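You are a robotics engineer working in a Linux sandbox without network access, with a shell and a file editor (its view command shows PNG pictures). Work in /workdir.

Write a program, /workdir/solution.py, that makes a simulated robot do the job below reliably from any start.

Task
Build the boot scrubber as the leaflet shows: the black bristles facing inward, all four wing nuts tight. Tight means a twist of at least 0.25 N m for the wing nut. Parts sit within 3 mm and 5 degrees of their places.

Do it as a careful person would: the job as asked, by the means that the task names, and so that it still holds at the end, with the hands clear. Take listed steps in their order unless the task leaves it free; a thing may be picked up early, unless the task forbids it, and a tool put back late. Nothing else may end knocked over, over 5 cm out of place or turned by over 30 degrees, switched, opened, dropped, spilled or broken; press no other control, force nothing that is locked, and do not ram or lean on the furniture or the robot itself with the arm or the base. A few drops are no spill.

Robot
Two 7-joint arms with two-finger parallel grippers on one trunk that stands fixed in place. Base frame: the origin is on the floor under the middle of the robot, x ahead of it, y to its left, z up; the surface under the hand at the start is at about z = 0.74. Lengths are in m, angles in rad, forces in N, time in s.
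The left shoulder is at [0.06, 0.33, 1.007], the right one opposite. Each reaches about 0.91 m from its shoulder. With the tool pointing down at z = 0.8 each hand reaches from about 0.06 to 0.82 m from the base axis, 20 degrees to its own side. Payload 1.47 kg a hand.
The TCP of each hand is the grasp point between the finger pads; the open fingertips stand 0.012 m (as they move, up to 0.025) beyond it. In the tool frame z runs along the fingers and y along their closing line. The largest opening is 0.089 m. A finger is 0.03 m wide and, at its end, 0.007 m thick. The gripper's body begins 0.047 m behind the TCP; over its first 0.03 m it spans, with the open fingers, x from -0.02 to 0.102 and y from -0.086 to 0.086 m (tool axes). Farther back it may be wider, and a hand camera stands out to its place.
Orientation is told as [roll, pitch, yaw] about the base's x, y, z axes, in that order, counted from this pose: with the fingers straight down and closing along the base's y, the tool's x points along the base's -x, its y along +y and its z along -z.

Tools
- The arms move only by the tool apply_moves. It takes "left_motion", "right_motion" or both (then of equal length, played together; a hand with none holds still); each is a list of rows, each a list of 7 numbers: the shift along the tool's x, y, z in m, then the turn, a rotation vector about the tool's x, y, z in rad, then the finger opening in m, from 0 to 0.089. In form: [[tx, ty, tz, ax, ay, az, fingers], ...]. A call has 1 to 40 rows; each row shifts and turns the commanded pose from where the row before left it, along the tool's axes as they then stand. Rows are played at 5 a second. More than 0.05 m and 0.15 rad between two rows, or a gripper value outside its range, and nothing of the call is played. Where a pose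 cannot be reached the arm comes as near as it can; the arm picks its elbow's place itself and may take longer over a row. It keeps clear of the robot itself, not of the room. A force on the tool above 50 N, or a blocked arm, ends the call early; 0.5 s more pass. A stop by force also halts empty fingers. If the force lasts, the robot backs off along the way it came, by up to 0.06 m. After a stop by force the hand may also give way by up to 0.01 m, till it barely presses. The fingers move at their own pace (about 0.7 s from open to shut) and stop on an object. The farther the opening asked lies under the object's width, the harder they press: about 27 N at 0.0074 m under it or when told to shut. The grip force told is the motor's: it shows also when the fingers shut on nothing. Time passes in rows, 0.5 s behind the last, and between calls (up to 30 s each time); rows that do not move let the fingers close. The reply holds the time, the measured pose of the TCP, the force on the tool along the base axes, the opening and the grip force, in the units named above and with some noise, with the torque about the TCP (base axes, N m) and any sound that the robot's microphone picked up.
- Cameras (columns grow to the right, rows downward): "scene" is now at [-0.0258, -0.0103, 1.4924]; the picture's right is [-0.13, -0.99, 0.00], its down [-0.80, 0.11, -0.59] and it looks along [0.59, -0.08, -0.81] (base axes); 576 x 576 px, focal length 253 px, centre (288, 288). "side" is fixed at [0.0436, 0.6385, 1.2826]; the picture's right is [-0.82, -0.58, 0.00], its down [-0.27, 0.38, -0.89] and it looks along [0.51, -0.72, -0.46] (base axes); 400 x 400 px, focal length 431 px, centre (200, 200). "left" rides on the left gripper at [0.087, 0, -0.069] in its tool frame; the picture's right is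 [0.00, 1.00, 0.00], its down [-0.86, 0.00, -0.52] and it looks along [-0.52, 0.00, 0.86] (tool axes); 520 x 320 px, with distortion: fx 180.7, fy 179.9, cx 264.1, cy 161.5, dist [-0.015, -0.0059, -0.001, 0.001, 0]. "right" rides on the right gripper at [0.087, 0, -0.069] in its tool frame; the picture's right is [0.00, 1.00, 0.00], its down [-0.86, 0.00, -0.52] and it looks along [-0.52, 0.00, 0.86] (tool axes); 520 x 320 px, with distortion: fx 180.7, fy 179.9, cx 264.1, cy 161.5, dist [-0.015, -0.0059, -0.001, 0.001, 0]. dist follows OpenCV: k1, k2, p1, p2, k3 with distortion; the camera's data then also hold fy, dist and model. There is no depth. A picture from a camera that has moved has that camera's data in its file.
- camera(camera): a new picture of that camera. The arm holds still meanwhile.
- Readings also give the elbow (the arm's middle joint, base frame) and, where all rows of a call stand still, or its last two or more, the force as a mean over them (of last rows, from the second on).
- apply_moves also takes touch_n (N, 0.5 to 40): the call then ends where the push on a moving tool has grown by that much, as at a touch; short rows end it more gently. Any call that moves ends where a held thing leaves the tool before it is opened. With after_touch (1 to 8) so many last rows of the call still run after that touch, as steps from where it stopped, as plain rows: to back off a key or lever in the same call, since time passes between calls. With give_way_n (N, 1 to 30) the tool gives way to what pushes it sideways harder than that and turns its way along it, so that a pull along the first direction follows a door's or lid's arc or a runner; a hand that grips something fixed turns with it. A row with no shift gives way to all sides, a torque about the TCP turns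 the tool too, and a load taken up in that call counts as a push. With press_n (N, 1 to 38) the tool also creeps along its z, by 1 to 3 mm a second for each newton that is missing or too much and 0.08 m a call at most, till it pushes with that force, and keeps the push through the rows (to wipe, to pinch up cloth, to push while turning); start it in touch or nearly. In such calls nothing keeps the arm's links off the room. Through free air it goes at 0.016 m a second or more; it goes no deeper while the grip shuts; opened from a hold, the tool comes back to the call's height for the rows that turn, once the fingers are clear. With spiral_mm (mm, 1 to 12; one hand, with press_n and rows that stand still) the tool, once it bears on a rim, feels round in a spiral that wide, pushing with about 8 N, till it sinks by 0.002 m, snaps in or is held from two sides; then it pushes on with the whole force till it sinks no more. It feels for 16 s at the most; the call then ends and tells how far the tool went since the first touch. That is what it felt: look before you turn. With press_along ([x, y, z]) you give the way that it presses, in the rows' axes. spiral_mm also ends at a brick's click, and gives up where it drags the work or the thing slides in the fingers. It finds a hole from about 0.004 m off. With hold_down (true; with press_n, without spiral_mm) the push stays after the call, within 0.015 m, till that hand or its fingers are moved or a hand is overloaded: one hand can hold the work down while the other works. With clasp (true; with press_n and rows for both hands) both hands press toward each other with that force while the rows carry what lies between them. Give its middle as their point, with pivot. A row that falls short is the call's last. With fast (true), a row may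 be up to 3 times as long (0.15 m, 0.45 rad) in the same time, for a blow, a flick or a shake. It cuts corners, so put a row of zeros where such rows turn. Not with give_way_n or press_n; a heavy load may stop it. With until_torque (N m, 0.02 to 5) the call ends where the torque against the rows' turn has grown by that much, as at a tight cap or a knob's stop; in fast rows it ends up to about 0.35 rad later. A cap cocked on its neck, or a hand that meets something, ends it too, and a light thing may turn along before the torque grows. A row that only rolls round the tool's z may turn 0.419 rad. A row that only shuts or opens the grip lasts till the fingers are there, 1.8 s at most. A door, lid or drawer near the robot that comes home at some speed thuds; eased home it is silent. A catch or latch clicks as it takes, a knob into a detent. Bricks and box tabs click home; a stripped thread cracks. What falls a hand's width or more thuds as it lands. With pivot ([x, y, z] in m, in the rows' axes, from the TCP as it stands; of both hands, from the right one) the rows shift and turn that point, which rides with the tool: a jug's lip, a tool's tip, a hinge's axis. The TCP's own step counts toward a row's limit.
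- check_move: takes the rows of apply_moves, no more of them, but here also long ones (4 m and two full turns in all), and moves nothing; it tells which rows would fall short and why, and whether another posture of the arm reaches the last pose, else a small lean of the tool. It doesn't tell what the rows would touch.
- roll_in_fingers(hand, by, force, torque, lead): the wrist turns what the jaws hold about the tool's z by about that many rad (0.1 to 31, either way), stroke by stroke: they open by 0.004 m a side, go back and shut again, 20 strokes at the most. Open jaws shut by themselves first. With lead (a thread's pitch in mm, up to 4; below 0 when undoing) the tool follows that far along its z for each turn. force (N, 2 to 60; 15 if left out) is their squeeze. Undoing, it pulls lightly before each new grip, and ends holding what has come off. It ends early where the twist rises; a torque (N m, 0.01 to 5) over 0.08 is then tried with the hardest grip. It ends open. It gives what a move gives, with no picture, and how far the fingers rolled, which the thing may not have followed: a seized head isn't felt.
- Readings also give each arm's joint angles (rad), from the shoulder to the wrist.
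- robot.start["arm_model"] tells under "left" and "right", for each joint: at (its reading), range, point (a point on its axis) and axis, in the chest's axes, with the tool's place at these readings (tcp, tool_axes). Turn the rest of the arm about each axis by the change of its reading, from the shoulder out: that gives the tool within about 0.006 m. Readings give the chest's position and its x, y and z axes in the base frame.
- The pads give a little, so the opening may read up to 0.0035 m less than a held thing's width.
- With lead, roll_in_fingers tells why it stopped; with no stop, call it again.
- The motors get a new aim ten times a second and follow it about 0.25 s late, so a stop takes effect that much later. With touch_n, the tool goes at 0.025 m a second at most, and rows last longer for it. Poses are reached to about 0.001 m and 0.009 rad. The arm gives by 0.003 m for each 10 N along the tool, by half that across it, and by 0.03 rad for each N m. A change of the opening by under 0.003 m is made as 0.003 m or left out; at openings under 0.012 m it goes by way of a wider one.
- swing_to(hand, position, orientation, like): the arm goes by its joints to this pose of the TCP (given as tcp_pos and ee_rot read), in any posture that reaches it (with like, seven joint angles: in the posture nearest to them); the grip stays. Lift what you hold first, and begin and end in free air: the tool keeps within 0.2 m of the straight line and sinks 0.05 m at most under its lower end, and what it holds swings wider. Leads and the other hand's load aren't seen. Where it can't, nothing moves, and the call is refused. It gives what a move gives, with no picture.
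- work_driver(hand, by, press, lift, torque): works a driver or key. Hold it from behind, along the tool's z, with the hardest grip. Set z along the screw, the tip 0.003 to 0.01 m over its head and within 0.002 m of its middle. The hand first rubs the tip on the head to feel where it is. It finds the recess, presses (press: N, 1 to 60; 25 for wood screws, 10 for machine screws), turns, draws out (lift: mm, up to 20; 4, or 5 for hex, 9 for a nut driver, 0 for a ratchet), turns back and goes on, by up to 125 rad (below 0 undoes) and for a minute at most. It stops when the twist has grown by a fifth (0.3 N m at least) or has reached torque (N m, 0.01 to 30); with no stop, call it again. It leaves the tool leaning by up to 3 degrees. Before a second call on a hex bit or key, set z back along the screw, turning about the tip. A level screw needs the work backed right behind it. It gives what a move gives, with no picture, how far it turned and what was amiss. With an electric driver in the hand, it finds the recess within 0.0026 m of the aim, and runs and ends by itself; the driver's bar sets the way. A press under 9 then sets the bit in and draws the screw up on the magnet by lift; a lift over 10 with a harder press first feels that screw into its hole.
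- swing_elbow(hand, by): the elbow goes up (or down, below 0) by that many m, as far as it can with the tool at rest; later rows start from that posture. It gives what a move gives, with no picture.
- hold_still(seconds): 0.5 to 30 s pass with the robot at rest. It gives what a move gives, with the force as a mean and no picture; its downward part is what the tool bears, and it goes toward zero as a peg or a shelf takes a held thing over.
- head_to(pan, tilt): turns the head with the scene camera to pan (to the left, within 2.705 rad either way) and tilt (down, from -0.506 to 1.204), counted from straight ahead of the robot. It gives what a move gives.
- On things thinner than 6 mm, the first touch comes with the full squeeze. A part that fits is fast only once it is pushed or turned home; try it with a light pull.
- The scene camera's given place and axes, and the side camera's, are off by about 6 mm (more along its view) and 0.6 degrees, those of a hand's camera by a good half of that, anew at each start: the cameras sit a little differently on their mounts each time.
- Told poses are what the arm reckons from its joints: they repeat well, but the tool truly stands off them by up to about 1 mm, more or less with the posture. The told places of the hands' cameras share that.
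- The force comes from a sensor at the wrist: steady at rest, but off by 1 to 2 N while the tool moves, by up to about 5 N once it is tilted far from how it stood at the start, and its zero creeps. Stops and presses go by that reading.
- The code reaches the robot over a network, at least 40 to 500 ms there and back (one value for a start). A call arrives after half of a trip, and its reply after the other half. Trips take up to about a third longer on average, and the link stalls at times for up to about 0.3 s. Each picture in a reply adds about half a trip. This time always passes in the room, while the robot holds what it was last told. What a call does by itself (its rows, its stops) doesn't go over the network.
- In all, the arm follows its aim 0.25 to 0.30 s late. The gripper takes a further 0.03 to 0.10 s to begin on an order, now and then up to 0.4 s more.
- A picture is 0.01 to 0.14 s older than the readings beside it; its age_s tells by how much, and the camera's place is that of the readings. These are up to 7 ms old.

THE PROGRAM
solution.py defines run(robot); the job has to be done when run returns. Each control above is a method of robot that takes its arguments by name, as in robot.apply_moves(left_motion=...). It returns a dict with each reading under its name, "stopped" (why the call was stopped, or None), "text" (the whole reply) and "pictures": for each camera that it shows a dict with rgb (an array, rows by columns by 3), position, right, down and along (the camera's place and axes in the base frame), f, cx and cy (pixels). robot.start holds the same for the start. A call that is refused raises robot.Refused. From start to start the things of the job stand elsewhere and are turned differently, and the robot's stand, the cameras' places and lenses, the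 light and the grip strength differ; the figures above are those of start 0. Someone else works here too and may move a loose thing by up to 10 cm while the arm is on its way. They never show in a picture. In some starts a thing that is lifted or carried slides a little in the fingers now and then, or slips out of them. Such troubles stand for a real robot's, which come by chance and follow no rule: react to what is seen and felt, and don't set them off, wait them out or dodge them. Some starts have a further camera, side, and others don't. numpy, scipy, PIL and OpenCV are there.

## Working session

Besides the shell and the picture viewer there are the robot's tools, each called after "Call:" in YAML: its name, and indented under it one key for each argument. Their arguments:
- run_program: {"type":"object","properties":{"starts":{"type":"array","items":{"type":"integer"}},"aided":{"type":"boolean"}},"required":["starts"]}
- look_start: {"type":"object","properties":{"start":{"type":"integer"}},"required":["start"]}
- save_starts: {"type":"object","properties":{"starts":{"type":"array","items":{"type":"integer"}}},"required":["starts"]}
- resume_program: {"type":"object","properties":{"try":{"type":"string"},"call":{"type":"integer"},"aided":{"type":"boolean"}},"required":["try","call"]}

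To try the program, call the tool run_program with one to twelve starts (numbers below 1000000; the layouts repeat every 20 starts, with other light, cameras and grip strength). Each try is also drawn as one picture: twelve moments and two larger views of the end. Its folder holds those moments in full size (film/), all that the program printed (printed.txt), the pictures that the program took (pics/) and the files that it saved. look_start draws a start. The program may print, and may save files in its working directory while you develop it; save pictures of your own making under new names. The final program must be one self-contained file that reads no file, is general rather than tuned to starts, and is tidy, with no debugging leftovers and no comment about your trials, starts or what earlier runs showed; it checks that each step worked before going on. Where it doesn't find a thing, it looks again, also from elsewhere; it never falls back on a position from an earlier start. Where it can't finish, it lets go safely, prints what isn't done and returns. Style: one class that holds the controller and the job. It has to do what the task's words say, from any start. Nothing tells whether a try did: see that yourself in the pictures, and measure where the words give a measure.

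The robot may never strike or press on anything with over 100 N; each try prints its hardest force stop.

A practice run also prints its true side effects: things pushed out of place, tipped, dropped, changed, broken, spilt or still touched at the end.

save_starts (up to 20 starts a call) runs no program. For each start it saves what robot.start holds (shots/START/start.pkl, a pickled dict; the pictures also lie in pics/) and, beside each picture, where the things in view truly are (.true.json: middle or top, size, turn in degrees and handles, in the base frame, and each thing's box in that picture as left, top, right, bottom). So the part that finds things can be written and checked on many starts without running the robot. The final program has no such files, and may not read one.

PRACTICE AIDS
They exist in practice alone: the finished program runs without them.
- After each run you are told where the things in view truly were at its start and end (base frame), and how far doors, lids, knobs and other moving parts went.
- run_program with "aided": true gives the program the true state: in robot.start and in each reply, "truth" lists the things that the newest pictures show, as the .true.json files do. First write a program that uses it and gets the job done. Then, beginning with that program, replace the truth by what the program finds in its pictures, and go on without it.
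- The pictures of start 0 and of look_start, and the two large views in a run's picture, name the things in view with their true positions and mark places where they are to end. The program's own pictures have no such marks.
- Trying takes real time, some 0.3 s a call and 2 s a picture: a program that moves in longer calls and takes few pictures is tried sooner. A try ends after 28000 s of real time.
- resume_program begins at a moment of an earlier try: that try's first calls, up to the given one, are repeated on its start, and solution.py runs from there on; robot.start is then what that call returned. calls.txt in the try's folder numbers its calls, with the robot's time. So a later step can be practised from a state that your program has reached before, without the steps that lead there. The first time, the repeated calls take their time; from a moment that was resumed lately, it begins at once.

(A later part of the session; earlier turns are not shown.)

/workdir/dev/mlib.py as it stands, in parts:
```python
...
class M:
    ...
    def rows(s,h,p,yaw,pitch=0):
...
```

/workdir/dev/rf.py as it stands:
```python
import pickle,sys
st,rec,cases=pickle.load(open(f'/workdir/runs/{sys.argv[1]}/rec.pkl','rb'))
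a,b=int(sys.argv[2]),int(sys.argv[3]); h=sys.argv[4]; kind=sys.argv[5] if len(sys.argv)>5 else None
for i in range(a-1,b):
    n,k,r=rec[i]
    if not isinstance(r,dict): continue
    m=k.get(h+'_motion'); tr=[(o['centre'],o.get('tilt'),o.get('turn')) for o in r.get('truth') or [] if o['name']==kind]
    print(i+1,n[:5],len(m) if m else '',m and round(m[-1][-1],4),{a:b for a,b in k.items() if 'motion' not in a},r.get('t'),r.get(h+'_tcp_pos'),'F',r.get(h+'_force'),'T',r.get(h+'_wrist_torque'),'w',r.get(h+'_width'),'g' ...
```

```bash
cd /workdir/dev; cat > t_slip.py <<'E'
import re,glob,collections,numpy as np
T=collections.defaultdict(lambda:[0,0]); rows=[]
for f in sorted(glob.glob('/workdir/runs/01[5-8]*/log.txt')+glob.glob('/workdir/runs/02[24678]*/log.txt')):
    L=open(f).read().split('\n'); cur=None
    for i,l in enumerate(L):
        m=re.search(r'> pick (.*?)<(\S+) (\S+) \S+ y\S+ t(\S+)> plan\((\w+) c\S+ seat(\S+) ax(\S+) w(\S+) op\S+ gc(\S+)',l)
        if m: cur=(m[1],'ax'+m[7],'upright' if float(m[4])<20 else 'toppled','mount' if m[6]!='None' else 'detour'); gc=m[9]; at=(m[2],m[3]); held=False
        if 'pick = True' in l: T[cur][0]+=1; held=True; t0=float(re.search(r'p\s*\d+\s+(\d+)',l)[1])
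        if cur and held and ('carry_to = False' in l or 'insert = False' in l) and ' 0.7400 ' in l:
            T[cur][1]+=1; held=False
            if cur[0]=='wing nut': rows.append((f.split('/')[3],l.split()[0],cur,gc,at,re.search(r'<(\S+ \S+)',l)[1]))
for k in sorted(T): print(k,T[k])
for r in rows: print(*r)
E
python t_slip.py; grep -l "Not finished" ../runs/0{17,18,22,24,26}*/printed.txt
```

```text
('mud bar', 'ax1', 'toppled', 'mount') [1, 1]
('mud bar', 'ax1', 'upright', 'mount') [72, 1]
('mud bar', 'ax2', 'toppled', 'detour') [2, 1]
('side brush', 'ax1', 'upright', 'mount') [138, 9]
('side brush', 'ax2', 'toppled', 'detour') [2, 1]
('sole brush', 'ax1', 'toppled', 'detour') [1, 0]
('sole brush', 'ax1', 'toppled', 'mount') [1, 0]
('sole brush', 'ax1', 'upright', 'mount') [142, 11]
('sole brush', 'ax2', 'toppled', 'detour') [2, 0]
('wing nut', 'ax0', 'toppled', 'detour') [37, 5]
('wing nut', 'ax0', 'upright', 'detour') [4, 1]
('wing nut', 'ax0', 'upright', 'mount') [262, 6]
('wing nut', 'ax1', 'toppled', 'detour') [18, 0]
('wing nut', 'ax1', 'upright', 'detour') [5, 2]
('wing nut', 'axNone', 'toppled', 'detour') [1, 0]
015_start55 506 ('wing nut', 'ax0', 'toppled', 'detour') 0.0 ('0.4495', '-0.2197') 0.4932 -0.2149
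015_start55 520 ('wing nut', 'ax0', 'upright', 'mount') 0.0 ('0.4778', '-0.1974') 0.5379 -0.0505
017_start58 570 ('wing nut', 'ax0', 'upright', 'detour') 0.0 ('0.6378', '-0.3804') 0.6360 -0.3735
017_start58 594 ('wing nut', 'ax0', 'toppled', 'detour') 0.4 ('0.6822', '-0.4676') 0.6760 -0.4653
018_start78 632 ('wing nut', 'ax1', 'upright', 'detour') 0.2 ('0.5113', '-0.1146') 0.5225 0.2386
022_start80 214 ('wing nut', 'ax0', 'upright', 'mount') 0.0 ('0.4083', '-0.5002') 0.3947 -0.4340
022_start84 328 ('wing nut', 'ax0', 'toppled', 'detour') 0.5 ('0.4017', '-0.3900') 0.4018 -0.3915
022_start89 448 ('wing nut', 'ax0', 'upright', 'mount') 0.6 ('0.4384', '-0.4072') 0.3681 0.1774
022_start89 466 ('wing nut', 'ax0', 'toppled', 'detour') 0.5 ('0.3210', '0.1417') 0.3941 0.2051
022_start89 598 ('wing nut', 'ax0', 'upright', 'mount') 0.0 ('0.4499', '-0.3757') 0.4320 -0.3279
022_start98 558 ('wing nut', 'ax1', 'upright', 'detour') 0.2 ('0.4464', '-0.4118') 0.4450 -0.4117
022_start99 320 ('wing nut', 'ax0', 'upright', 'mount') 0.0 ('0.5953', '-0.3587') 0.5950 -0.2817
024_start125 680 ('wing nut', 'ax0', 'upright', 'mount') 0.0 ('0.4098', '-0.4362') 0.4818 -0.2827
026_start150 623 ('wing nut', 'ax0', 'toppled', 'detour') 0.3 ('0.4001', '-0.1863') 0.4013 -0.1850
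../runs/018_start78/printed.txt
../runs/022_start80/printed.txt
../runs/022_start89/printed.txt
```

```bash
cd /workdir/dev; grep -n "> pick wing nut.* t[0-9]\.[0-9]> plan(.* seatNone" ../runs/01[5-8]*/log.txt ../runs/02[24678]*/log.txt | cut -c1-260; python rf.py 022_start98 550 560 right | cut -c1-210; echo; python rf.py 018_start78 622 633 right | cut -c1-210; for r in ../runs/*_start18 ../runs/*_start38 ../runs/*_start58 ../runs/*_start78 ../runs/*_start98 ../runs/*_start118; do [ -f $r/log.txt ] && { echo == $r; grep "> pick wing nut\|carry_to = False\|insert = False" $r/log.txt | cut -c1-220; }; done
```

```text
../runs/017_start46/log.txt:407: 563 p 99   1176   > pick wing nut<0.5729 -0.4689 0.7401 y175.3 t0.0> plan(right c2.2 seatNone ax0 w0.041 op0.055 gc0.0 <0.5729 -0.4689 0.7677 y-94.7 t180.0> tw4.5 -> <0.5000 -0.1500 0.7677 y-90.0 t180.0> tw5.1)
../runs/017_start58/log.txt:415: 562 p 99   1044   > pick wing nut<0.6378 -0.3804 0.7402 y-63.3 t1.1> plan(right c3.6 seatNone ax0 w0.041 op0.055 gc0.0 <0.6381 -0.3804 0.7679 y26.7 t179.7> tw2.6 -> <0.4250 0.2248 0.7678 y90.0 t178.9> tw2.6)
../runs/017_start58/log.txt:465: 627 p119   1165   > pick wing nut<0.6232 -0.4002 0.7401 y-59.8 t0.0> plan(right c3.6 seatNone ax0 w0.041 op0.055 gc0.0 <0.6232 -0.4002 0.7678 y30.2 t180.0> tw2.5 -> <0.4750 0.2500 0.7677 y90.0 t180.0> tw2.5)
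../runs/017_start58/log.txt:761: 987 p200   1737   > pick wing nut<0.4936 0.1986 0.7426 y-87.9 t0.0> plan(left c2.0 seatNone ax1 w0.018 op0.032 gc0.2 <0.4935 0.2018 0.7736 y92.1 t168.5> tw4.9 -> <0.5016 0.2528 0.7710 y60.0 t168.5> tw4.3)
../runs/018_start78/log.txt:421: 549 p 88   1066   > pick wing nut<0.4470 -0.4103 0.7402 y-163.0 t0.0> plan(right c3.7 seatNone ax1 w0.018 op0.032 gc0.0 <0.4470 -0.4103 0.7691 y17.0 t180.0> tw2.6 -> <0.5250 -0.1250 0.7690 y-60.0 t180.0> tw4.6)
../runs/018_start78/log.txt:488: 623 p105   1205   > pick wing nut<0.5113 -0.1146 0.7404 y89.4 t0.0> plan(left c3.7 seatNone ax1 w0.018 op0.032 gc0.2 <0.5113 -0.1178 0.7714 y-90.6 t168.5> tw2.4 -> <0.5282 0.2500 0.7710 y-0.0 t168.5> tw3.3)
../runs/022_start86/log.txt:395: 535 p 88   1053   > pick wing nut<0.4498 -0.4504 0.7405 y0.2 t0.0> plan(right c3.9 seatNone ax0 w0.041 op0.055 gc0.0 <0.4498 -0.4504 0.7682 y90.2 t180.0> tw1.3 -> <0.4250 0.2000 0.7677 y120.0 t180.0> tw2.0)
../runs/022_start98/log.txt:431: 550 p 93   1046   > pick wing nut<0.4464 -0.4118 0.7402 y-163.5 t0.0> plan(right c4.8 seatNone ax1 w0.018 op0.032 gc0.2 <0.4433 -0.4128 0.7712 y16.5 t168.5> tw2.6 -> <0.5484 0.2472 0.7710 y60.0 t168.5> tw3.0)
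../runs/026_start146/log.txt:393: 530 p 88   1114   > pick wing nut<0.4499 -0.4494 0.7400 y0.0 t0.2> plan(right c2.9 seatNone ax1 w0.018 op0.032 gc0.0 <0.4499 -0.4495 0.7690 y0.0 t179.9> tw2.8 -> <0.4750 -0.1500 0.7690 y-90.0 t179.8> tw5.1)
550 check 6 0.0698 {} None None F None T None w None g None  []
551 apply 7 0.032 {} 1050.2 [0.4366, -0.4153, 0.8062] F [0.6, 0.3, -1.1] T [-0.04, 0.04, 0.0] w 0.0316 g 0.0  []
552 camer  None {'camera': 'right'} None None F None T None w None g None  []
553 apply 2 0.032 {'touch_n': 6} 1051.5 [0.4392, -0.4143, 0.7944] F [0.1, 0.1, -0.5] T [-0.01, -0.01, 0.0] w 0.0316 g 0.2  []
554 apply 5 0.032 {'touch_n': 6} 1053.4 [0.4424, -0.4133, 0.7714] F [0.2, 0.4, -0.5] T [-0.06, 0.0, -0.01] w 0.0316 g 0.1  []
555 apply 1 0.0 {} 1054.5 [0.4424, -0.4134, 0.7715] F [0.3, 0.4, -0.4] T [-0.07, 0.01, -0.01] w 0.018 g 28.2  []
556 apply 5 0.0 {} 1056.1 [0.4425, -0.4133, 0.791] F [0.2, 0.3, -1.5] T [-0.04, -0.01, 0.0] w 0.018 g 27.7  []
557 camer  None {'camera': 'right'} None None F None T None w None g None  []
558 apply 33 0.0 {} 1058.1 [0.4417, -0.4121, 0.8995] F [-0.1, 0.2, -0.9] T [-0.02, -0.04, -0.01] w 0.0 g 22.6 (right hand): the held thing left the tool; the comma []
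559 apply 6 0.07 {} 1059.9 [0.4555, -0.4391, 0.8144] F [0.2, 0.2, -0.7] T [-0.03, 0.03, 0.01] w 0.0701 g 0.1  []
560 camer  None {'camera': 'right'} None None F None T None w None g None  []

622 check 13 0.06 {} None None F None T None w None g None  []
623 check  None {} None None F None T None w None g None  []
624 apply  None {} 1213.6 [0.2398, -0.4799, 1.0499] F [0.0, -0.7, 1.1] T [0.1, 0.0, 0.0] w 0.06 g 0.1  []
625 swing  None {'hand': 'left', 'by': 0.3} 1214.9 [0.2399, -0.4799, 1.0499] F [0.1, -0.7, 1.2] T [0.09, 0.02, 0.0] w 0.06 g 0.2  []
626 camer  None {'camera': 'left'} None None F None T None w None g None  []
627 apply  None {'touch_n': 6} 1216.4 [0.2398, -0.4799, 1.0499] F [0.1, -0.7, 1.2] T [0.1, 0.01, 0.0] w 0.06 g 0.0  []
628 apply  None {'touch_n': 6} 1218.3 [0.2399, -0.4799, 1.0499] F [0.0, -0.8, 1.2] T [0.1, 0.0, 0.0] w 0.06 g 0.1  []
629 apply  None {} 1219.4 [0.2398, -0.4799, 1.0499] F [0.0, -0.8, 1.2] T [0.1, -0.01, 0.0] w 0.06 g 0.0  []
630 apply  None {} 1221.1 [0.2398, -0.4799, 1.0499] F [0.0, -0.7, 1.3] T [0.09, 0.01, 0.0] w 0.06 g 0.0  []
631 camer  None {'camera': 'left'} None None F None T None w None g None  []
632 apply  None {} 1228.5 [0.2399, -0.48, 1.0498] F [-0.1, -0.7, 1.0] T [0.1, -0.01, 0.0] w 0.06 g 0.0  (left hand): the held thing left the tool; the comma []
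633 apply  None {} 1231.6 [0.2398, -0.48, 1.0499] F [-0.2, -0.8, 1.5] T [0.11, -0.03, 0.0] w 0.06 g 0.0  []
== ../runs/015_start58
  69 p 24    162    carry_to = False  sole brush<0.5675 0.0890 0.7400 y-2.0 t0.7> cpu0.1
  69 p 24    162   insert = False  sole brush<0.5675 0.0890 0.7400 y-2.0 t0.7> cpu0.1
 197 p 49    450   insert = False  sole brush<0.5520 0.0648 0.7781 y-0.5 t2.8> hold<0.0388 0.0000 -0.0450 y-179.9 t0.1> cpu0.9
== ../runs/017_start58
 138 p 40    267    carry_to = False  mud bar<0.4436 0.0399 0.7400 y89.3 t0.9> cpu0.0
 138 p 40    267   insert = False  mud bar<0.4436 0.0399 0.7400 y89.3 t0.9> cpu0.0
 187 p 54    373    carry_to = False  side brush<0.7530 0.4079 0.8700 y-152.4 t0.3> hold<-0.0001 -0.0140 -0.0279 y0.1 t0.0> cpu0.1
 187 p 54    373   insert = False  side brush<0.7530 0.4079 0.8700 y-152.4 t0.3> hold<-0.0001 -0.0140 -0.0279 y0.1 t0.0> cpu0.1
 188 p 54    375    carry_to = False  side brush<0.7535 0.4068 0.7400 y-152.4 t0.3> cpu0.0
 220 p 64    444   > pick wing nut<0.4034 -0.0800 0.7402 y-89.3 t0.0> plan(right c0.3 seat0 ax0 w0.041 op0.055 gc0.0 <0.4034 -0.0800 0.7679 y-179.3 t180.0> tw0.6 -> <0.4912 -0.0642 0.8678 y179.7 t179.9> tw0.6)
 344 p 78    666   > pick wing nut<0.5051 -0.4051 0.7403 y-82.4 t0.0> plan(right c0.8 seat2 ax0 w0.041 op0.055 gc0.0 <0.5051 -0.4051 0.7680 y7.6 t180.0> tw2.8 -> <0.6215 -0.0634 0.8677 y29.9 t179.9> tw3.1)
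 451 p 88    848   > pick wing nut<0.4474 -0.4110 0.7402 y-163.3 t0.0> plan(right c1.6 seat1 ax0 w0.041 op0.055 gc0.0 <0.4474 -0.4110 0.7679 y-73.3 t180.0> tw4.2 -> <0.4923 0.1456 0.8676 y-0.1 t179.9> tw4.0)
 562 p 99   1044   > pick wing nut<0.6378 -0.3804 0.7402 y-63.3 t1.1> plan(right c3.6 seatNone ax0 w0.041 op0.055 gc0.0 <0.6381 -0.3804 0.7679 y26.7 t179.7> tw2.6 -> <0.4250 0.2248 0.7678 y90.0 t178.9> tw2.6)
 570 p101   1057    carry_to = False  wing nut<0.6360 -0.3735 0.7400 y-63.6 t1.0> cpu0.2
 585 p107   1078   > pick wing nut<0.6822 -0.4676 0.7608 y113.8 t179.2> plan(right c11.9 seatNone ax0 w0.041 op0.055 gc0.4 <0.6887 -0.4648 0.7647 y23.8 t179.2> tw2.5 -> <0.6750 -0.4712 0.7668 y-90.0 t140.2> tw4.7)
 594 p109   1105    carry_to = False  wing nut<0.6760 -0.4653 0.7400 y32.2 t152.8> cpu0.1
 609 p115   1126   > pick wing nut<0.6145 -0.4037 0.7478 y176.7 t90.4> plan(right c3.8 seatNone ax0 w0.041 op0.055 gc0.5 <0.6156 -0.3851 0.7657 y86.7 t168.5> tw1.6 -> <0.6137 -0.4105 0.7648 y35.0 t115.7> tw1.9)
 627 p119   1165   > pick wing nut<0.6232 -0.4002 0.7401 y-59.8 t0.0> plan(right c3.6 seatNone ax0 w0.041 op0.055 gc0.0 <0.6232 -0.4002 0.7678 y30.2 t180.0> tw2.5 -> <0.4750 0.2500 0.7677 y90.0 t180.0> tw2.5)
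 647 p123   1210   > pick wing nut<0.4791 0.2499 0.7401 y-168.5 t0.0> plan(left c0.4 seat3 ax0 w0.041 op0.055 gc0.0 <0.4791 0.2499 0.7678 y101.5 t180.0> tw5.1 -> <0.6224 0.1456 0.8675 y89.7 t179.9> tw5.0)
 662 p126   1232   > pick wing nut<0.4792 0.2500 0.7401 y11.1 t0.0> plan(left c1.1 seat3 ax0 w0.041 op0.055 gc0.7 <0.4792 0.2500 0.7708 y101.1 t180.0> tw5.1 -> <0.6224 0.1456 0.8705 y89.7 t179.9> tw5.0)
 674 p129   1249   > pick wing nut<0.4790 0.2497 0.7401 y-168.7 t0.0> plan(left c1.4 seat3 ax0 w0.041 op0.055 gc0.2 <0.4784 0.2527 0.7699 y101.3 t168.5> tw5.0 -> <0.6224 0.1486 0.8696 y89.8 t168.5> tw4.9)
 686 p132   1267   > pick wing nut<0.4790 0.2497 0.7400 y-169.2 t0.1> plan(left c1.4 seat3 ax0 w0.041 op0.055 gc0.2 <0.4796 0.2468 0.7698 y100.8 t168.5> tw5.2 -> <0.6223 0.1425 0.8696 y89.7 t168.5> tw5.1)
 699 p135   1286   > pick wing nut<0.4793 0.2498 0.7402 y-168.2 t0.1> plan(left c1.8 seat3 ax0 w0.041 op0.055 gc1.4 <0.4793 0.2499 0.7738 y101.8 t180.0> tw5.1 -> <0.6224 0.1455 0.8735 y89.7 t179.9> tw5.0)
 714 p138   1308   > pick wing nut<0.4909 0.2250 0.7400 y-78.6 t0.0> plan(left c3.3 seat3 ax0 w0.041 op0.055 gc1.4 <0.4898 0.2302 0.7732 y11.4 t169.7> tw3.5 -> <0.6224 0.1456 0.8675 y-0.3 t179.9> tw3.5)
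 723 p141   1324   insert = False  wing nut<0.6217 0.1445 0.8809 y-90.6 t0.3> hold<0.0000 -0.0010 -0.0328 y90.0 t0.0> cpu1.8
 734 p143   1346   > pick wing nut<0.4918 0.2267 0.7408 y-78.9 t0.0> plan(left c3.1 seat3 ax0 w0.041 op0.055 gc1.4 <0.4908 0.2320 0.7740 y11.1 t169.7> tw3.5 -> <0.6224 0.1456 0.8675 y-0.3 t179.9> tw3.5)
 752 p148   1383   insert = False  wing nut<0.6222 0.1455 0.8576 y-90.3 t0.4> hold<-0.0002 -0.0011 -0.0328 y90.0 t0.1> cpu5.3
 764 p150   1404   > pick wing nut<0.4909 0.2297 0.7414 y-80.4 t0.0> plan(left c2.7 seat3 ax0 w0.041 op0.055 gc1.4 <0.4900 0.2350 0.7746 y9.6 t169.7> tw3.4 -> <0.6225 0.1458 0.8675 y-0.3 t179.9> tw3.5)
 774 p153   1424   insert = False  wing nut<0.6226 0.1453 0.8809 y-90.1 t0.1> hold<0.0000 -0.0009 -0.0335 y90.0 t0.0> cpu1.9
 786 p155   1445   > pick wing nut<0.4903 0.2317 0.7409 y98.4 t0.0> plan(left c2.4 seat3 ax0 w0.041 op0.055 gc1.4 <0.4895 0.2369 0.7742 y8.4 t169.7> tw3.4 -> <0.6225 0.1458 0.8675 y-0.3 t179.9> tw3.5)
 797 p158   1463   > pick wing nut<0.4898 0.2320 0.7401 y98.7 t0.0> plan(left c2.8 seat3 ax0 w0.041 op0.048 gc0.6 <0.4898 0.2320 0.7678 y8.7 t180.0> tw3.5 -> <0.6225 0.1458 0.8675 y-0.3 t180.0> tw3.5)
 810 p161   1484   > pick wing nut<0.4894 0.2355 0.7398 y95.6 t0.1> plan(left c2.1 seat3 ax0 w0.041 op0.055 gc0.0 <0.4894 0.2355 0.7675 y5.6 t180.0> tw3.5 -> <0.6225 0.1458 0.8675 y-0.3 t179.9> tw3.5)
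 824 p164   1502   > pick wing nut<0.4897 0.2353 0.7404 y95.6 t0.1> plan(left c2.2 seat3 ax0 w0.041 op0.055 gc1.4 <0.4892 0.2406 0.7736 y5.6 t169.7> tw3.3 -> <0.6225 0.1458 0.8675 y-0.3 t179.9> tw3.5)
 835 p167   1518   > pick wing nut<0.4892 0.2355 0.7401 y96.1 t0.2> plan(left c2.7 seat3 ax0 w0.041 op0.055 gc0.0 <0.4893 0.2355 0.7678 y-173.9 t180.0> tw0.3 -> <0.6225 0.1458 0.8675 y-150.3 t179.9> tw0.8)
 852 p170   1542   > pick wing nut<0.4895 0.2355 0.7400 y-84.1 t0.0> plan(left c2.9 seat3 ax0 w0.041 op0.055 gc2.1 <0.4889 0.2408 0.7763 y5.9 t169.7> tw3.4 -> <0.6225 0.1458 0.8705 y-0.3 t179.9> tw3.5)
 867 p173   1559   > pick wing nut<0.4895 0.2354 0.7404 y-84.0 t0.1> plan(left c3.0 seat3 ax0 w0.041 op0.055 gc1.6 <0.4931 0.2411 0.7756 y6.0 t164.6> tw3.3 -> <0.6255 0.1458 0.8696 y-0.4 t168.5> tw3.4)
 882 p176   1578   > pick wing nut<0.4893 0.2356 0.7399 y96.4 t0.0> plan(left c3.0 seat3 ax0 w0.041 op0.055 gc1.6 <0.4846 0.2405 0.7751 y6.4 t164.6> tw3.4 -> <0.6195 0.1458 0.8697 y-0.3 t168.6> tw3.5)
 894 p179   1595   > pick wing nut<0.4893 0.2356 0.7399 y95.9 t0.0> plan(left c3.0 seat3 ax0 w0.041 op0.055 gc0.7 <0.4893 0.2356 0.7706 y5.9 t180.0> tw3.5 -> <0.6225 0.1458 0.8705 y-0.3 t180.0> tw3.5)
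 907 p182   1615   > pick wing nut<0.4900 0.2369 0.7415 y94.0 t0.1> plan(left c3.0 seat3 ax0 w0.041 op0.055 gc0.2 <0.4871 0.2367 0.7713 y4.0 t168.5> tw3.5 -> <0.6195 0.1458 0.8696 y-0.3 t168.5> tw3.5)
 920 p185   1632   > pick wing nut<0.4899 0.2366 0.7412 y93.2 t0.1> plan(left c3.3 seat3 ax0 w0.041 op0.055 gc0.2 <0.4930 0.2368 0.7710 y3.2 t168.5> tw3.4 -> <0.6255 0.1458 0.8696 y-0.4 t168.6> tw3.4)
 932 p188   1651   > pick wing nut<0.4893 0.2369 0.7407 y94.0 t0.2> plan(left c3.5 seat3 ax0 w0.041 op0.055 gc0.0 <0.4894 0.2369 0.7684 y4.0 t180.0> tw3.4 -> <0.6225 0.1458 0.8675 y-0.3 t179.9> tw3.5)
 948 p191   1669   > pick wing nut<0.4894 0.2369 0.7404 y93.5 t0.2> plan(left c3.6 seat3 ax0 w0.041 op0.055 gc2.8 <0.4891 0.2423 0.7796 y3.5 t169.7> tw3.3 -> <0.6225 0.1458 0.8735 y-0.3 t179.8> tw3.5)
 964 p194   1694   > pick wing nut<0.4924 0.2110 0.7400 y92.5 t0.0> plan(left c6.5 seat3 ax0 w0.041 op0.048 gc2.4 <0.5010 0.2167 0.7759 y2.5 t155.0> tw3.3 -> <0.6284 0.1491 0.8707 y29.7 t157.0> tw3.9)
 975 p197   1714   > pick wing nut<0.4925 0.2107 0.7407 y92.2 t0.0> plan(left c6.3 seat3 ax0 w0.041 op0.048 gc2.9 <0.4876 0.2159 0.7789 y2.2 t164.6> tw3.3 -> <0.6189 0.1458 0.8727 y-0.3 t168.6> tw3.5)
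 987 p200   1737   > pick wing nut<0.4936 0.1986 0.7426 y-87.9 t0.0> plan(left c2.0 seatNone ax1 w0.018 op0.032 gc0.2 <0.4935 0.2018 0.7736 y92.1 t168.5> tw4.9 -> <0.5016 0.2528 0.7710 y60.0 t168.5> tw4.3)
1006 p204   1777   > pick wing nut<0.5000 0.2476 0.7398 y-119.8 t0.3> plan(left c1.4 seat3 ax0 w0.041 op0.055 gc0.2 <0.4974 0.2493 0.7697 y-29.7 t168.5> tw2.8 -> <0.6200 0.1473 0.8698 y-30.3 t168.7> tw2.9)
== ../runs/018_start78
 206 p 58    453   > pick wing nut<0.4025 -0.0794 0.7403 y-90.1 t0.0> plan(right c0.3 seat0 ax0 w0.041 op0.055 gc0.0 <0.4025 -0.0794 0.7680 y179.9 t180.0> tw0.6 -> <0.4910 -0.0642 0.8678 y179.7 t179.9> tw0.6)
 312 p 68    647   > pick wing nut<0.6378 -0.3794 0.7400 y116.9 t0.0> plan(right c0.7 seat2 ax0 w0.041 op0.055 gc0.0 <0.6378 -0.3794 0.7677 y26.9 t180.0> tw2.6 -> <0.6210 -0.0624 0.8676 y60.1 t179.9> tw2.5)
 433 p 78    860   > pick wing nut<0.5050 -0.4044 0.7404 y-82.6 t0.0> plan(right c1.6 seat1 ax0 w0.041 op0.055 gc0.0 <0.5050 -0.4044 0.7681 y7.4 t180.0> tw2.8 -> <0.4915 0.1464 0.8679 y59.9 t179.9> tw2.9)
 549 p 88   1066   > pick wing nut<0.4470 -0.4103 0.7402 y-163.0 t0.0> plan(right c3.7 seatNone ax1 w0.018 op0.032 gc0.0 <0.4470 -0.4103 0.7691 y17.0 t180.0> tw2.6 -> <0.5250 -0.1250 0.7690 y-60.0 t180.0> tw4.6)
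 568 p 92   1106   > pick wing nut<0.5250 -0.1239 0.7401 y119.5 t0.3> plan(left c5.6 seat3 ax0 w0.041 op0.055 gc1.6 <0.5239 -0.1305 0.7754 y-150.4 t164.7> tw1.4 -> <0.6200 0.1445 0.8698 y-120.1 t168.8> tw1.4)
 580 p 95   1127   > pick wing nut<0.5254 -0.1251 0.7398 y-59.8 t0.0> plan(left c5.3 seat3 ax0 w0.041 op0.055 gc1.6 <0.5245 -0.1317 0.7750 y30.2 t164.6> tw4.6 -> <0.6200 0.1445 0.8698 y59.9 t168.6> tw4.6)
 591 p 98   1146   > pick wing nut<0.5256 -0.1253 0.7406 y119.5 t0.0> plan(left c5.6 seat3 ax0 w0.041 op0.048 gc2.0 <0.5282 -0.1299 0.7738 y-150.5 t169.7> tw1.3 -> <0.6215 0.1471 0.8676 y-120.1 t179.9> tw1.4)
 608 p102   1174   > pick wing nut<0.5217 -0.1191 0.7400 y120.9 t0.0> plan(left c5.9 seat3 ax0 w0.041 op0.055 gc1.8 <0.5169 -0.1282 0.7760 y-149.1 t155.0> tw1.5 -> <0.6181 0.1412 0.8708 y-120.1 t157.1> tw1.5)
 623 p105   1205   > pick wing nut<0.5113 -0.1146 0.7404 y89.4 t0.0> plan(left c3.7 seatNone ax1 w0.018 op0.032 gc0.2 <0.5113 -0.1178 0.7714 y-90.6 t168.5> tw2.4 -> <0.5282 0.2500 0.7710 y-0.0 t168.5> tw3.3)
 632 p107   1228    carry_to = False  wing nut<0.5225 0.2386 0.7400 y177.6 t0.6> cpu0.0
== ../runs/022_start98
 124 p 40    244    carry_to = False  side brush<0.5882 -0.2579 0.7400 y-179.4 t0.3> cpu0.1
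 124 p 40    244   insert = False  side brush<0.5882 -0.2579 0.7400 y-179.4 t0.3> cpu0.1
 138 p 44    271    carry_to = False  side brush<0.5886 -0.1876 0.7400 y0.8 t90.4> cpu0.1
 214 p 63    459   > pick wing nut<0.4033 -0.0813 0.7396 y-88.9 t0.0> plan(right c0.3 seat0 ax0 w0.041 op0.055 gc0.0 <0.4033 -0.0813 0.7673 y-178.9 t180.0> tw0.6 -> <0.4911 -0.0639 0.8679 y179.7 t179.9> tw0.6)
 317 p 73    640   > pick wing nut<0.6368 -0.3819 0.7393 y-63.3 t0.0> plan(right c0.7 seat2 ax0 w0.041 op0.055 gc0.0 <0.6368 -0.3819 0.7670 y26.7 t180.0> tw2.6 -> <0.6219 -0.0651 0.8678 y59.8 t179.9> tw2.5)
 428 p 83    838   > pick wing nut<0.5045 -0.4062 0.7402 y-82.4 t0.0> plan(right c1.6 seat1 ax0 w0.041 op0.055 gc0.0 <0.5045 -0.4062 0.7679 y7.6 t180.0> tw2.8 -> <0.4933 0.1449 0.8675 y59.6 t179.9> tw2.9)
 550 p 93   1046   > pick wing nut<0.4464 -0.4118 0.7402 y-163.5 t0.0> plan(right c4.8 seatNone ax1 w0.018 op0.032 gc0.2 <0.4433 -0.4128 0.7712 y16.5 t168.5> tw2.6 -> <0.5484 0.2472 0.7710 y60.0 t168.5> tw3.0)
 558 p 95   1058    carry_to = False  wing nut<0.4450 -0.4117 0.7400 y-163.2 t0.3> cpu0.2
 564 p 97   1065   > pick wing nut<0.3973 -0.3998 0.7580 y-95.3 t128.9> plan(right c10.8 seatNone ax0 w0.041 op0.055 gc0.4 <0.3786 -0.3984 0.7684 y-5.3 t178.0> tw3.0 -> <0.4487 -0.4478 0.7689 y120.0 t141.1> tw1.1)
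 580 p104   1089   > pick wing nut<0.4199 -0.3247 0.7458 y-160.3 t38.5> plan(right c2.4 seatNone ax1 w0.018 op0.032 gc0.2 <0.4068 -0.3231 0.7736 y14.6 t165.4> tw3.0 -> <0.4463 -0.4436 0.7700 y120.0 t153.9> tw1.0)
 596 p108   1117   > pick wing nut<0.4154 -0.3253 0.7428 y170.2 t14.7> plan(left c3.0 seat3 ax0 w0.041 op0.055 gc0.0 <0.4072 -0.3232 0.7752 y-99.8 t165.4> tw2.6 -> <0.6237 0.1427 0.8731 y-60.5 t177.7> tw2.4)
== ../runs/023_start118
 171 p 54    394   > pick wing nut<0.4035 -0.0808 0.7399 y-89.4 t0.0> plan(right c0.3 seat0 ax0 w0.041 op0.055 gc0.0 <0.4035 -0.0808 0.7675 y-179.4 t180.0> tw0.6 -> <0.4911 -0.0639 0.8679 y179.6 t179.9> tw0.6)
 189 p 58    433   > pick wing nut<0.6670 -0.0573 0.7399 y84.8 t0.0> plan(right c4.8 seat2 ax0 w0.041 op0.055 gc0.9 <0.6706 -0.0576 0.7727 y-5.2 t168.5> tw3.6 -> <0.6256 -0.0656 0.8728 y-0.4 t168.5> tw3.6)
 216 p 66    491   > pick wing nut<0.6353 -0.0309 0.7620 y14.2 t88.6> plan(right c11.1 seatNone axNone w0.018 op0.048 gc4.5 <0.6438 -0.0374 0.7865 y59.2 t165.7> tw2.6 -> <0.6941 -0.1537 0.7734 y-120.8 t165.7> tw5.5)
 233 p 69    522   > pick wing nut<0.6353 -0.0311 0.7621 y14.6 t86.6> plan(left c11.1 seatNone axNone w0.018 op0.048 gc4.1 <0.6423 -0.0405 0.7824 y59.6 t151.4> tw4.6 -> <0.6542 0.2508 0.7693 y59.6 t151.4> tw4.1)
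 266 p 79    589   > pick wing nut<0.6375 -0.3818 0.7405 y-63.4 t0.0> plan(right c0.7 seat2 ax0 w0.041 op0.055 gc0.0 <0.6375 -0.3818 0.7682 y26.6 t180.0> tw2.6 -> <0.6218 -0.0657 0.8677 y59.4 t179.9> tw2.5)
 282 p 83    616   > pick wing nut<0.4961 -0.1332 0.7457 y-170.6 t0.0> plan(right c0.7 seat0 ax0 w0.041 op0.055 gc0.0 <0.4961 -0.1332 0.7733 y-80.6 t180.0> tw5.0 -> <0.4918 -0.0649 0.8679 y-60.4 t179.9> tw4.7)
 293 p 86    636   > pick wing nut<0.4874 -0.1331 0.7499 y-135.2 t94.4> plan(right c3.0 seatNone axNone w0.018 op0.044 gc2.6 <0.4992 -0.1346 0.7663 y-112.7 t180.0> tw5.5 -> <0.5543 -0.1692 0.7660 y-112.7 t180.0> tw5.4)
 313 p 89    673   > pick wing nut<0.5434 -0.1722 0.7507 y-108.0 t93.3> plan(right c4.0 seatNone ax0 w0.041 op0.055 gc0.5 <0.5612 -0.1778 0.7682 y-18.0 t168.5> tw3.7 -> <0.5465 -0.1871 0.7689 y86.4 t127.5> tw1.6)
 332 p 93    715   > pick wing nut<0.5511 -0.1834 0.7413 y-176.7 t0.0> plan(right c0.4 seat0 ax0 w0.041 op0.055 gc0.0 <0.5511 -0.1834 0.7690 y-86.7 t180.0> tw4.9 -> <0.4918 -0.0649 0.8679 y-60.4 t179.9> tw4.7)
 353 p 97    760   > pick wing nut<0.6689 0.0059 0.7442 y-2.9 t21.6> plan(right c6.2 seat2 ax0 w0.038 op0.052 gc1.7 <0.6742 0.0045 0.7750 y87.1 t180.0> tw2.1 -> <0.6161 -0.0646 0.8706 y89.8 t158.4> tw2.1)
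 369 p100    788   > pick wing nut<0.6674 0.0051 0.7426 y-3.7 t22.6> plan(right c5.3 seatNone axNone w0.018 op0.032 gc3.0 <0.6784 0.0043 0.7651 y-3.7 t180.0> tw3.7 -> <0.7070 -0.1503 0.7660 y-3.7 t180.0> tw3.5)
 388 p103    831   > pick wing nut<0.6982 -0.1502 0.7402 y-3.8 t0.0> plan(right c0.3 seat2 ax0 w0.041 op0.055 gc0.0 <0.6982 -0.1502 0.7679 y86.2 t180.0> tw1.9 -> <0.6219 -0.0657 0.8677 y89.6 t179.9> tw2.0)
 407 p107    867   > pick wing nut<0.4987 0.2021 0.7417 y82.6 t0.2> plan(left c1.0 seatNone ax1 w0.018 op0.032 gc0.0 <0.4987 0.2020 0.7707 y82.6 t179.9> tw4.9 -> <0.5500 0.2500 0.7690 y0.0 t179.8> tw3.3)
 425 p111    908   > pick wing nut<0.5505 0.2498 0.7404 y-179.9 t0.0> plan(left c0.3 seat1 ax0 w0.041 op0.055 gc0.0 <0.5505 0.2498 0.7681 y90.1 t180.0> tw4.9 -> <0.4933 0.1452 0.8676 y89.6 t179.9> tw5.1)
 455 p119    981   > pick wing nut<0.5331 -0.1104 0.7482 y-169.7 t68.0> plan(right c10.5 seatNone ax0 w0.041 op0.048 gc1.3 <0.5312 -0.1028 0.7682 y100.3 t157.1> tw1.7 -> <0.5512 -0.1863 0.7661 y86.2 t119.0> tw1.4)
 469 p122   1012   > pick wing nut<0.5335 -0.1106 0.7480 y-169.3 t69.2> plan(right c5.9 seatNone axNone w0.018 op0.055 gc1.5 <0.5329 -0.1102 0.7688 y-79.3 t151.4> tw4.7 -> <0.5516 -0.1842 0.7693 y-79.3 t151.4> tw4.6)
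 483 p125   1040   > pick wing nut<0.5370 -0.1088 0.7483 y-172.9 t62.9> plan(right c7.8 seatNone ax0 w0.041 op0.055 gc0.9 <0.5354 -0.0993 0.7736 y97.3 t168.5> tw1.8 -> <0.5500 -0.1901 0.7664 y90.0 t120.6> tw1.4)
 491 p128   1058   > pick wing nut<0.5377 -0.1092 0.7488 y-171.0 t64.0> plan(right c5.4 seatNone axNone w0.018 op0.055 gc1.2 <0.5374 -0.1088 0.7699 y-81.0 t151.4> tw4.8 -> <0.5513 -0.1839 0.7693 y-81.0 t151.4> tw4.6)
 506 p131   1087   > pick wing nut<0.5380 -0.1092 0.7484 y-170.5 t61.7> plan(right c9.7 seatNone ax0 w0.041 op0.048 gc1.3 <0.5361 -0.1021 0.7693 y99.5 t157.1> tw1.7 -> <0.5462 -0.1843 0.7678 y56.3 t125.3> tw2.0)
 517 p134   1112   > pick wing nut<0.5374 -0.1094 0.7463 y-170.1 t66.9> plan(right c6.4 seatNone axNone w0.018 op0.055 gc1.4 <0.5368 -0.1091 0.7672 y-80.1 t151.4> tw4.7 -> <0.5514 -0.1841 0.7693 y-80.1 t151.4> tw4.6)
 534 p139   1150   > pick wing nut<0.5398 -0.4564 0.7406 y86.4 t0.0> plan(right c0.8 seat2 ax0 w0.041 op0.055 gc0.0 <0.5398 -0.4564 0.7683 y-3.6 t180.0> tw2.9 -> <0.6221 -0.0662 0.8677 y29.7 t179.9> tw3.1)
 550 p143   1179   > pick wing nut<0.7088 -0.0768 0.7616 y10.5 t179.0> plan(right c14.0 seatNone ax1 w0.018 op0.032 gc1.4 <0.7086 -0.0767 0.7758 y10.5 t179.6> tw3.3 -> <0.6924 -0.1640 0.7744 y150.6 t140.0> tw0.6)
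 569 p147   1219   > pick wing nut<0.6965 -0.1593 0.7525 y150.4 t125.6> plan(right c0.8 seatNone axNone w0.018 op0.055 gc0.6 <0.7008 -0.1520 0.7643 y60.4 t180.0> tw2.4 -> <0.6500 -0.2000 0.7660 y60.4 t180.0> tw2.3)
 588 p150   1251   > pick wing nut<0.6467 -0.2074 0.7545 y150.9 t126.6> plan(right c0.8 seatNone axNone w0.018 op0.055 gc0.6 <0.6508 -0.2000 0.7663 y60.9 t180.0> tw2.3 -> <0.7000 -0.2500 0.7660 y60.9 t180.0> tw2.2)
 606 p153   1284   > pick wing nut<0.6961 -0.2574 0.7546 y150.3 t130.6> plan(right c0.7 seatNone axNone w0.018 op0.055 gc0.5 <0.6998 -0.2503 0.7648 y60.3 t180.0> tw2.2 -> <0.6499 -0.3000 0.7660 y60.3 t180.0> tw2.1)
 623 p156   1316   > pick wing nut<0.6463 -0.3068 0.7533 y148.9 t128.9> plan(right c0.7 seatNone axNone w0.018 op0.055 gc0.5 <0.6503 -0.2997 0.7640 y58.9 t180.0> tw2.2 -> <0.6999 -0.2500 0.7660 y58.9 t180.0> tw2.2)
 640 p159   1349   > pick wing nut<0.6964 -0.2567 0.7538 y148.6 t130.5> plan(right c0.7 seatNone axNone w0.018 op0.055 gc0.5 <0.7002 -0.2497 0.7639 y58.6 t180.0> tw2.2 -> <0.6499 -0.1999 0.7660 y58.6 t180.0> tw2.3)
 659 p162   1383   > pick wing nut<0.6466 -0.2067 0.7539 y149.5 t131.1> plan(right c0.6 seatNone axNone w0.018 op0.055 gc0.4 <0.6503 -0.1998 0.7638 y59.5 t180.0> tw2.3 -> <0.6999 -0.1499 0.7660 y59.5 t180.0> tw2.4)
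 677 p165   1416   > pick wing nut<0.6954 -0.1577 0.7516 y149.1 t117.8> plan(right c1.0 seatNone axNone w0.018 op0.055 gc0.7 <0.7000 -0.1497 0.7649 y59.1 t180.0> tw2.4 -> <0.6500 -0.2000 0.7660 y59.1 t180.0> tw2.3)
 694 p168   1447   > pick wing nut<0.6468 -0.2073 0.7535 y149.9 t127.6> plan(right c0.7 seatNone axNone w0.018 op0.055 gc0.5 <0.6507 -0.1999 0.7644 y59.9 t180.0> tw2.3 -> <0.6999 -0.1499 0.7660 y59.9 t180.0> tw2.4)
 711 p171   1479   > pick wing nut<0.6953 -0.1573 0.7526 y149.3 t118.9> plan(right c1.0 seatNone axNone w0.018 op0.055 gc0.7 <0.6998 -0.1493 0.7659 y59.3 t180.0> tw2.4 -> <0.6499 -0.2000 0.7660 y59.3 t180.0> tw2.3)
 728 p174   1510   > pick wing nut<0.6474 -0.2068 0.7553 y149.7 t132.1> plan(right c0.7 seatNone axNone w0.018 op0.055 gc0.5 <0.6512 -0.2000 0.7654 y59.7 t180.0> tw2.3 -> <0.7000 -0.2500 0.7660 y59.7 t180.0> tw2.2)
 745 p177   1542   > pick wing nut<0.6957 -0.2579 0.7524 y148.1 t120.3> plan(right c0.9 seatNone axNone w0.018 op0.055 gc0.7 <0.7004 -0.2501 0.7656 y58.1 t180.0> tw2.3 -> <0.6500 -0.3000 0.7660 y58.1 t180.0> tw2.2)
 762 p180   1575   > pick wing nut<0.6461 -0.3066 0.7527 y142.4 t117.6> plan(right c0.9 seatNone axNone w0.018 op0.055 gc0.7 <0.6513 -0.2990 0.7659 y52.4 t180.0> tw2.3 -> <0.6999 -0.2499 0.7660 y52.4 t180.0> tw2.4)
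 779 p183   1607   > pick wing nut<0.6958 -0.2572 0.7537 y145.4 t131.1> plan(right c0.8 seatNone axNone w0.018 op0.055 gc0.5 <0.7001 -0.2507 0.7641 y55.4 t180.0> tw2.3 -> <0.6500 -0.3000 0.7660 y55.4 t180.0> tw2.2)
 796 p186   1639   > pick wing nut<0.6467 -0.3062 0.7542 y144.6 t130.7> plan(right c0.7 seatNone axNone w0.018 op0.055 gc0.5 <0.6510 -0.2995 0.7643 y54.6 t180.0> tw2.2 -> <0.6999 -0.2499 0.7660 y54.6 t180.0> tw2.3)
 813 p189   1670   > pick wing nut<0.6955 -0.2562 0.7547 y144.7 t130.7> plan(right c0.7 seatNone axNone w0.018 op0.055 gc0.5 <0.6999 -0.2496 0.7651 y54.7 t180.0> tw2.3 -> <0.6500 -0.2000 0.7660 y54.7 t180.0> tw2.4)
 831 p192   1703   > pick wing nut<0.6445 -0.2066 0.7539 y144.7 t129.0> plan(right c0.8 seatNone axNone w0.018 op0.055 gc0.5 <0.6491 -0.1999 0.7649 y54.7 t180.0> tw2.4 -> <0.6000 -0.2500 0.7660 y54.7 t180.0> tw2.3)
 848 p195   1734   > pick wing nut<0.5952 -0.2571 0.7523 y144.1 t120.2> plan(right c0.9 seatNone axNone w0.018 op0.055 gc0.7 <0.6006 -0.2498 0.7654 y54.1 t180.0> tw2.3 -> <0.6500 -0.2000 0.7660 y54.1 t180.0> tw2.4)
 865 p198   1768   > pick wing nut<0.4469 -0.4119 0.7406 y-163.7 t0.0> plan(right c0.7 seat0 ax0 w0.041 op0.055 gc0.0 <0.4469 -0.4119 0.7683 y-73.7 t180.0> tw4.2 -> <0.4921 -0.0656 0.8679 y-30.3 t179.9> tw4.2)
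```

```bash
cd /workdir; md5sum solution.py dev/sol.py; wc -l solution.py dev/src/*.py; ls dev; ls runs 2>/dev/null | tail -5
```

```text
600fe30670700b1cac0e8c9f97134bf3  solution.py
600fe30670700b1cac0e8c9f97134bf3  dev/sol.py
  1770 solution.py
    99 dev/src/00_head.py
   159 dev/src/10_shapes.py
   145 dev/src/20_pictures.py
   219 dev/src/30_search.py
   239 dev/src/40_plan.py
   906 dev/src/50_job.py
  3537 total
__pycache__
build.py
cal.pkl
cal0.py
cal0_left.npy
cal0_right.npy
cal1.npy
cal1.py
cal1l.npy
cam.py
cases.py
col.pkl
col3.pkl
crop.py
data.py
devtail.py
e.py
e1.py
e2.py
e3.py
e4.py
ed.py
el.py
lf.py
lg.sh
lr.sh
mk.sh
mkres.py
mlib.py
mlib2.py
mont.py
ov1.py
ov2.py
ov3.py
ph.txt
ph1.txt
ph2.txt
pv.py
rc.py
rf.py
sol.py
src
src_v1
src_v2
src_v3
src_v4
src_v5
src_v6
src_v7
src_v8
survey.py
t_b1.py
t_bar.py
t_bar2.py
t_bar3.py
t_bar4.py
t_bar5.py
t_cal.py
t_cl.py
t_col.py
t_col2.py
t_col3.py
t_creep.py
t_dim.py
t_drop.py
t_em.py
t_fing.py
t_glob.py
t_glob2.py
t_hb.py
t_head.py
t_lk.py
t_loc.py
t_low.py
t_mask.py
t_mf.py
t_mv.py
t_ov.py
t_p.py
t_ph.py
t_ph2.py
t_plan.py
t_reach.py
t_rec.py
t_reg.py
t_rel.py
t_rest.py
t_rest2.py
t_sc.py
t_sc10.py
t_sc2.py
t_sc9.py
t_scene.py
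t_slip.py
t_top.py
t_top2.py
t_tw.py
t_way.py
t_x.py
t_z.py
tl.py
tt.py
unused.py
v1.py
v2.py
v3.py
v4.py
v5.py
x1.py
x10.py
x11.py
x2.py
x3.py
x4.py
x5.py
x6.py
x7.py
x8.py
x9.py
xlib.py
029_start159
029_start160
029_start161
029_start162
029_start163
```

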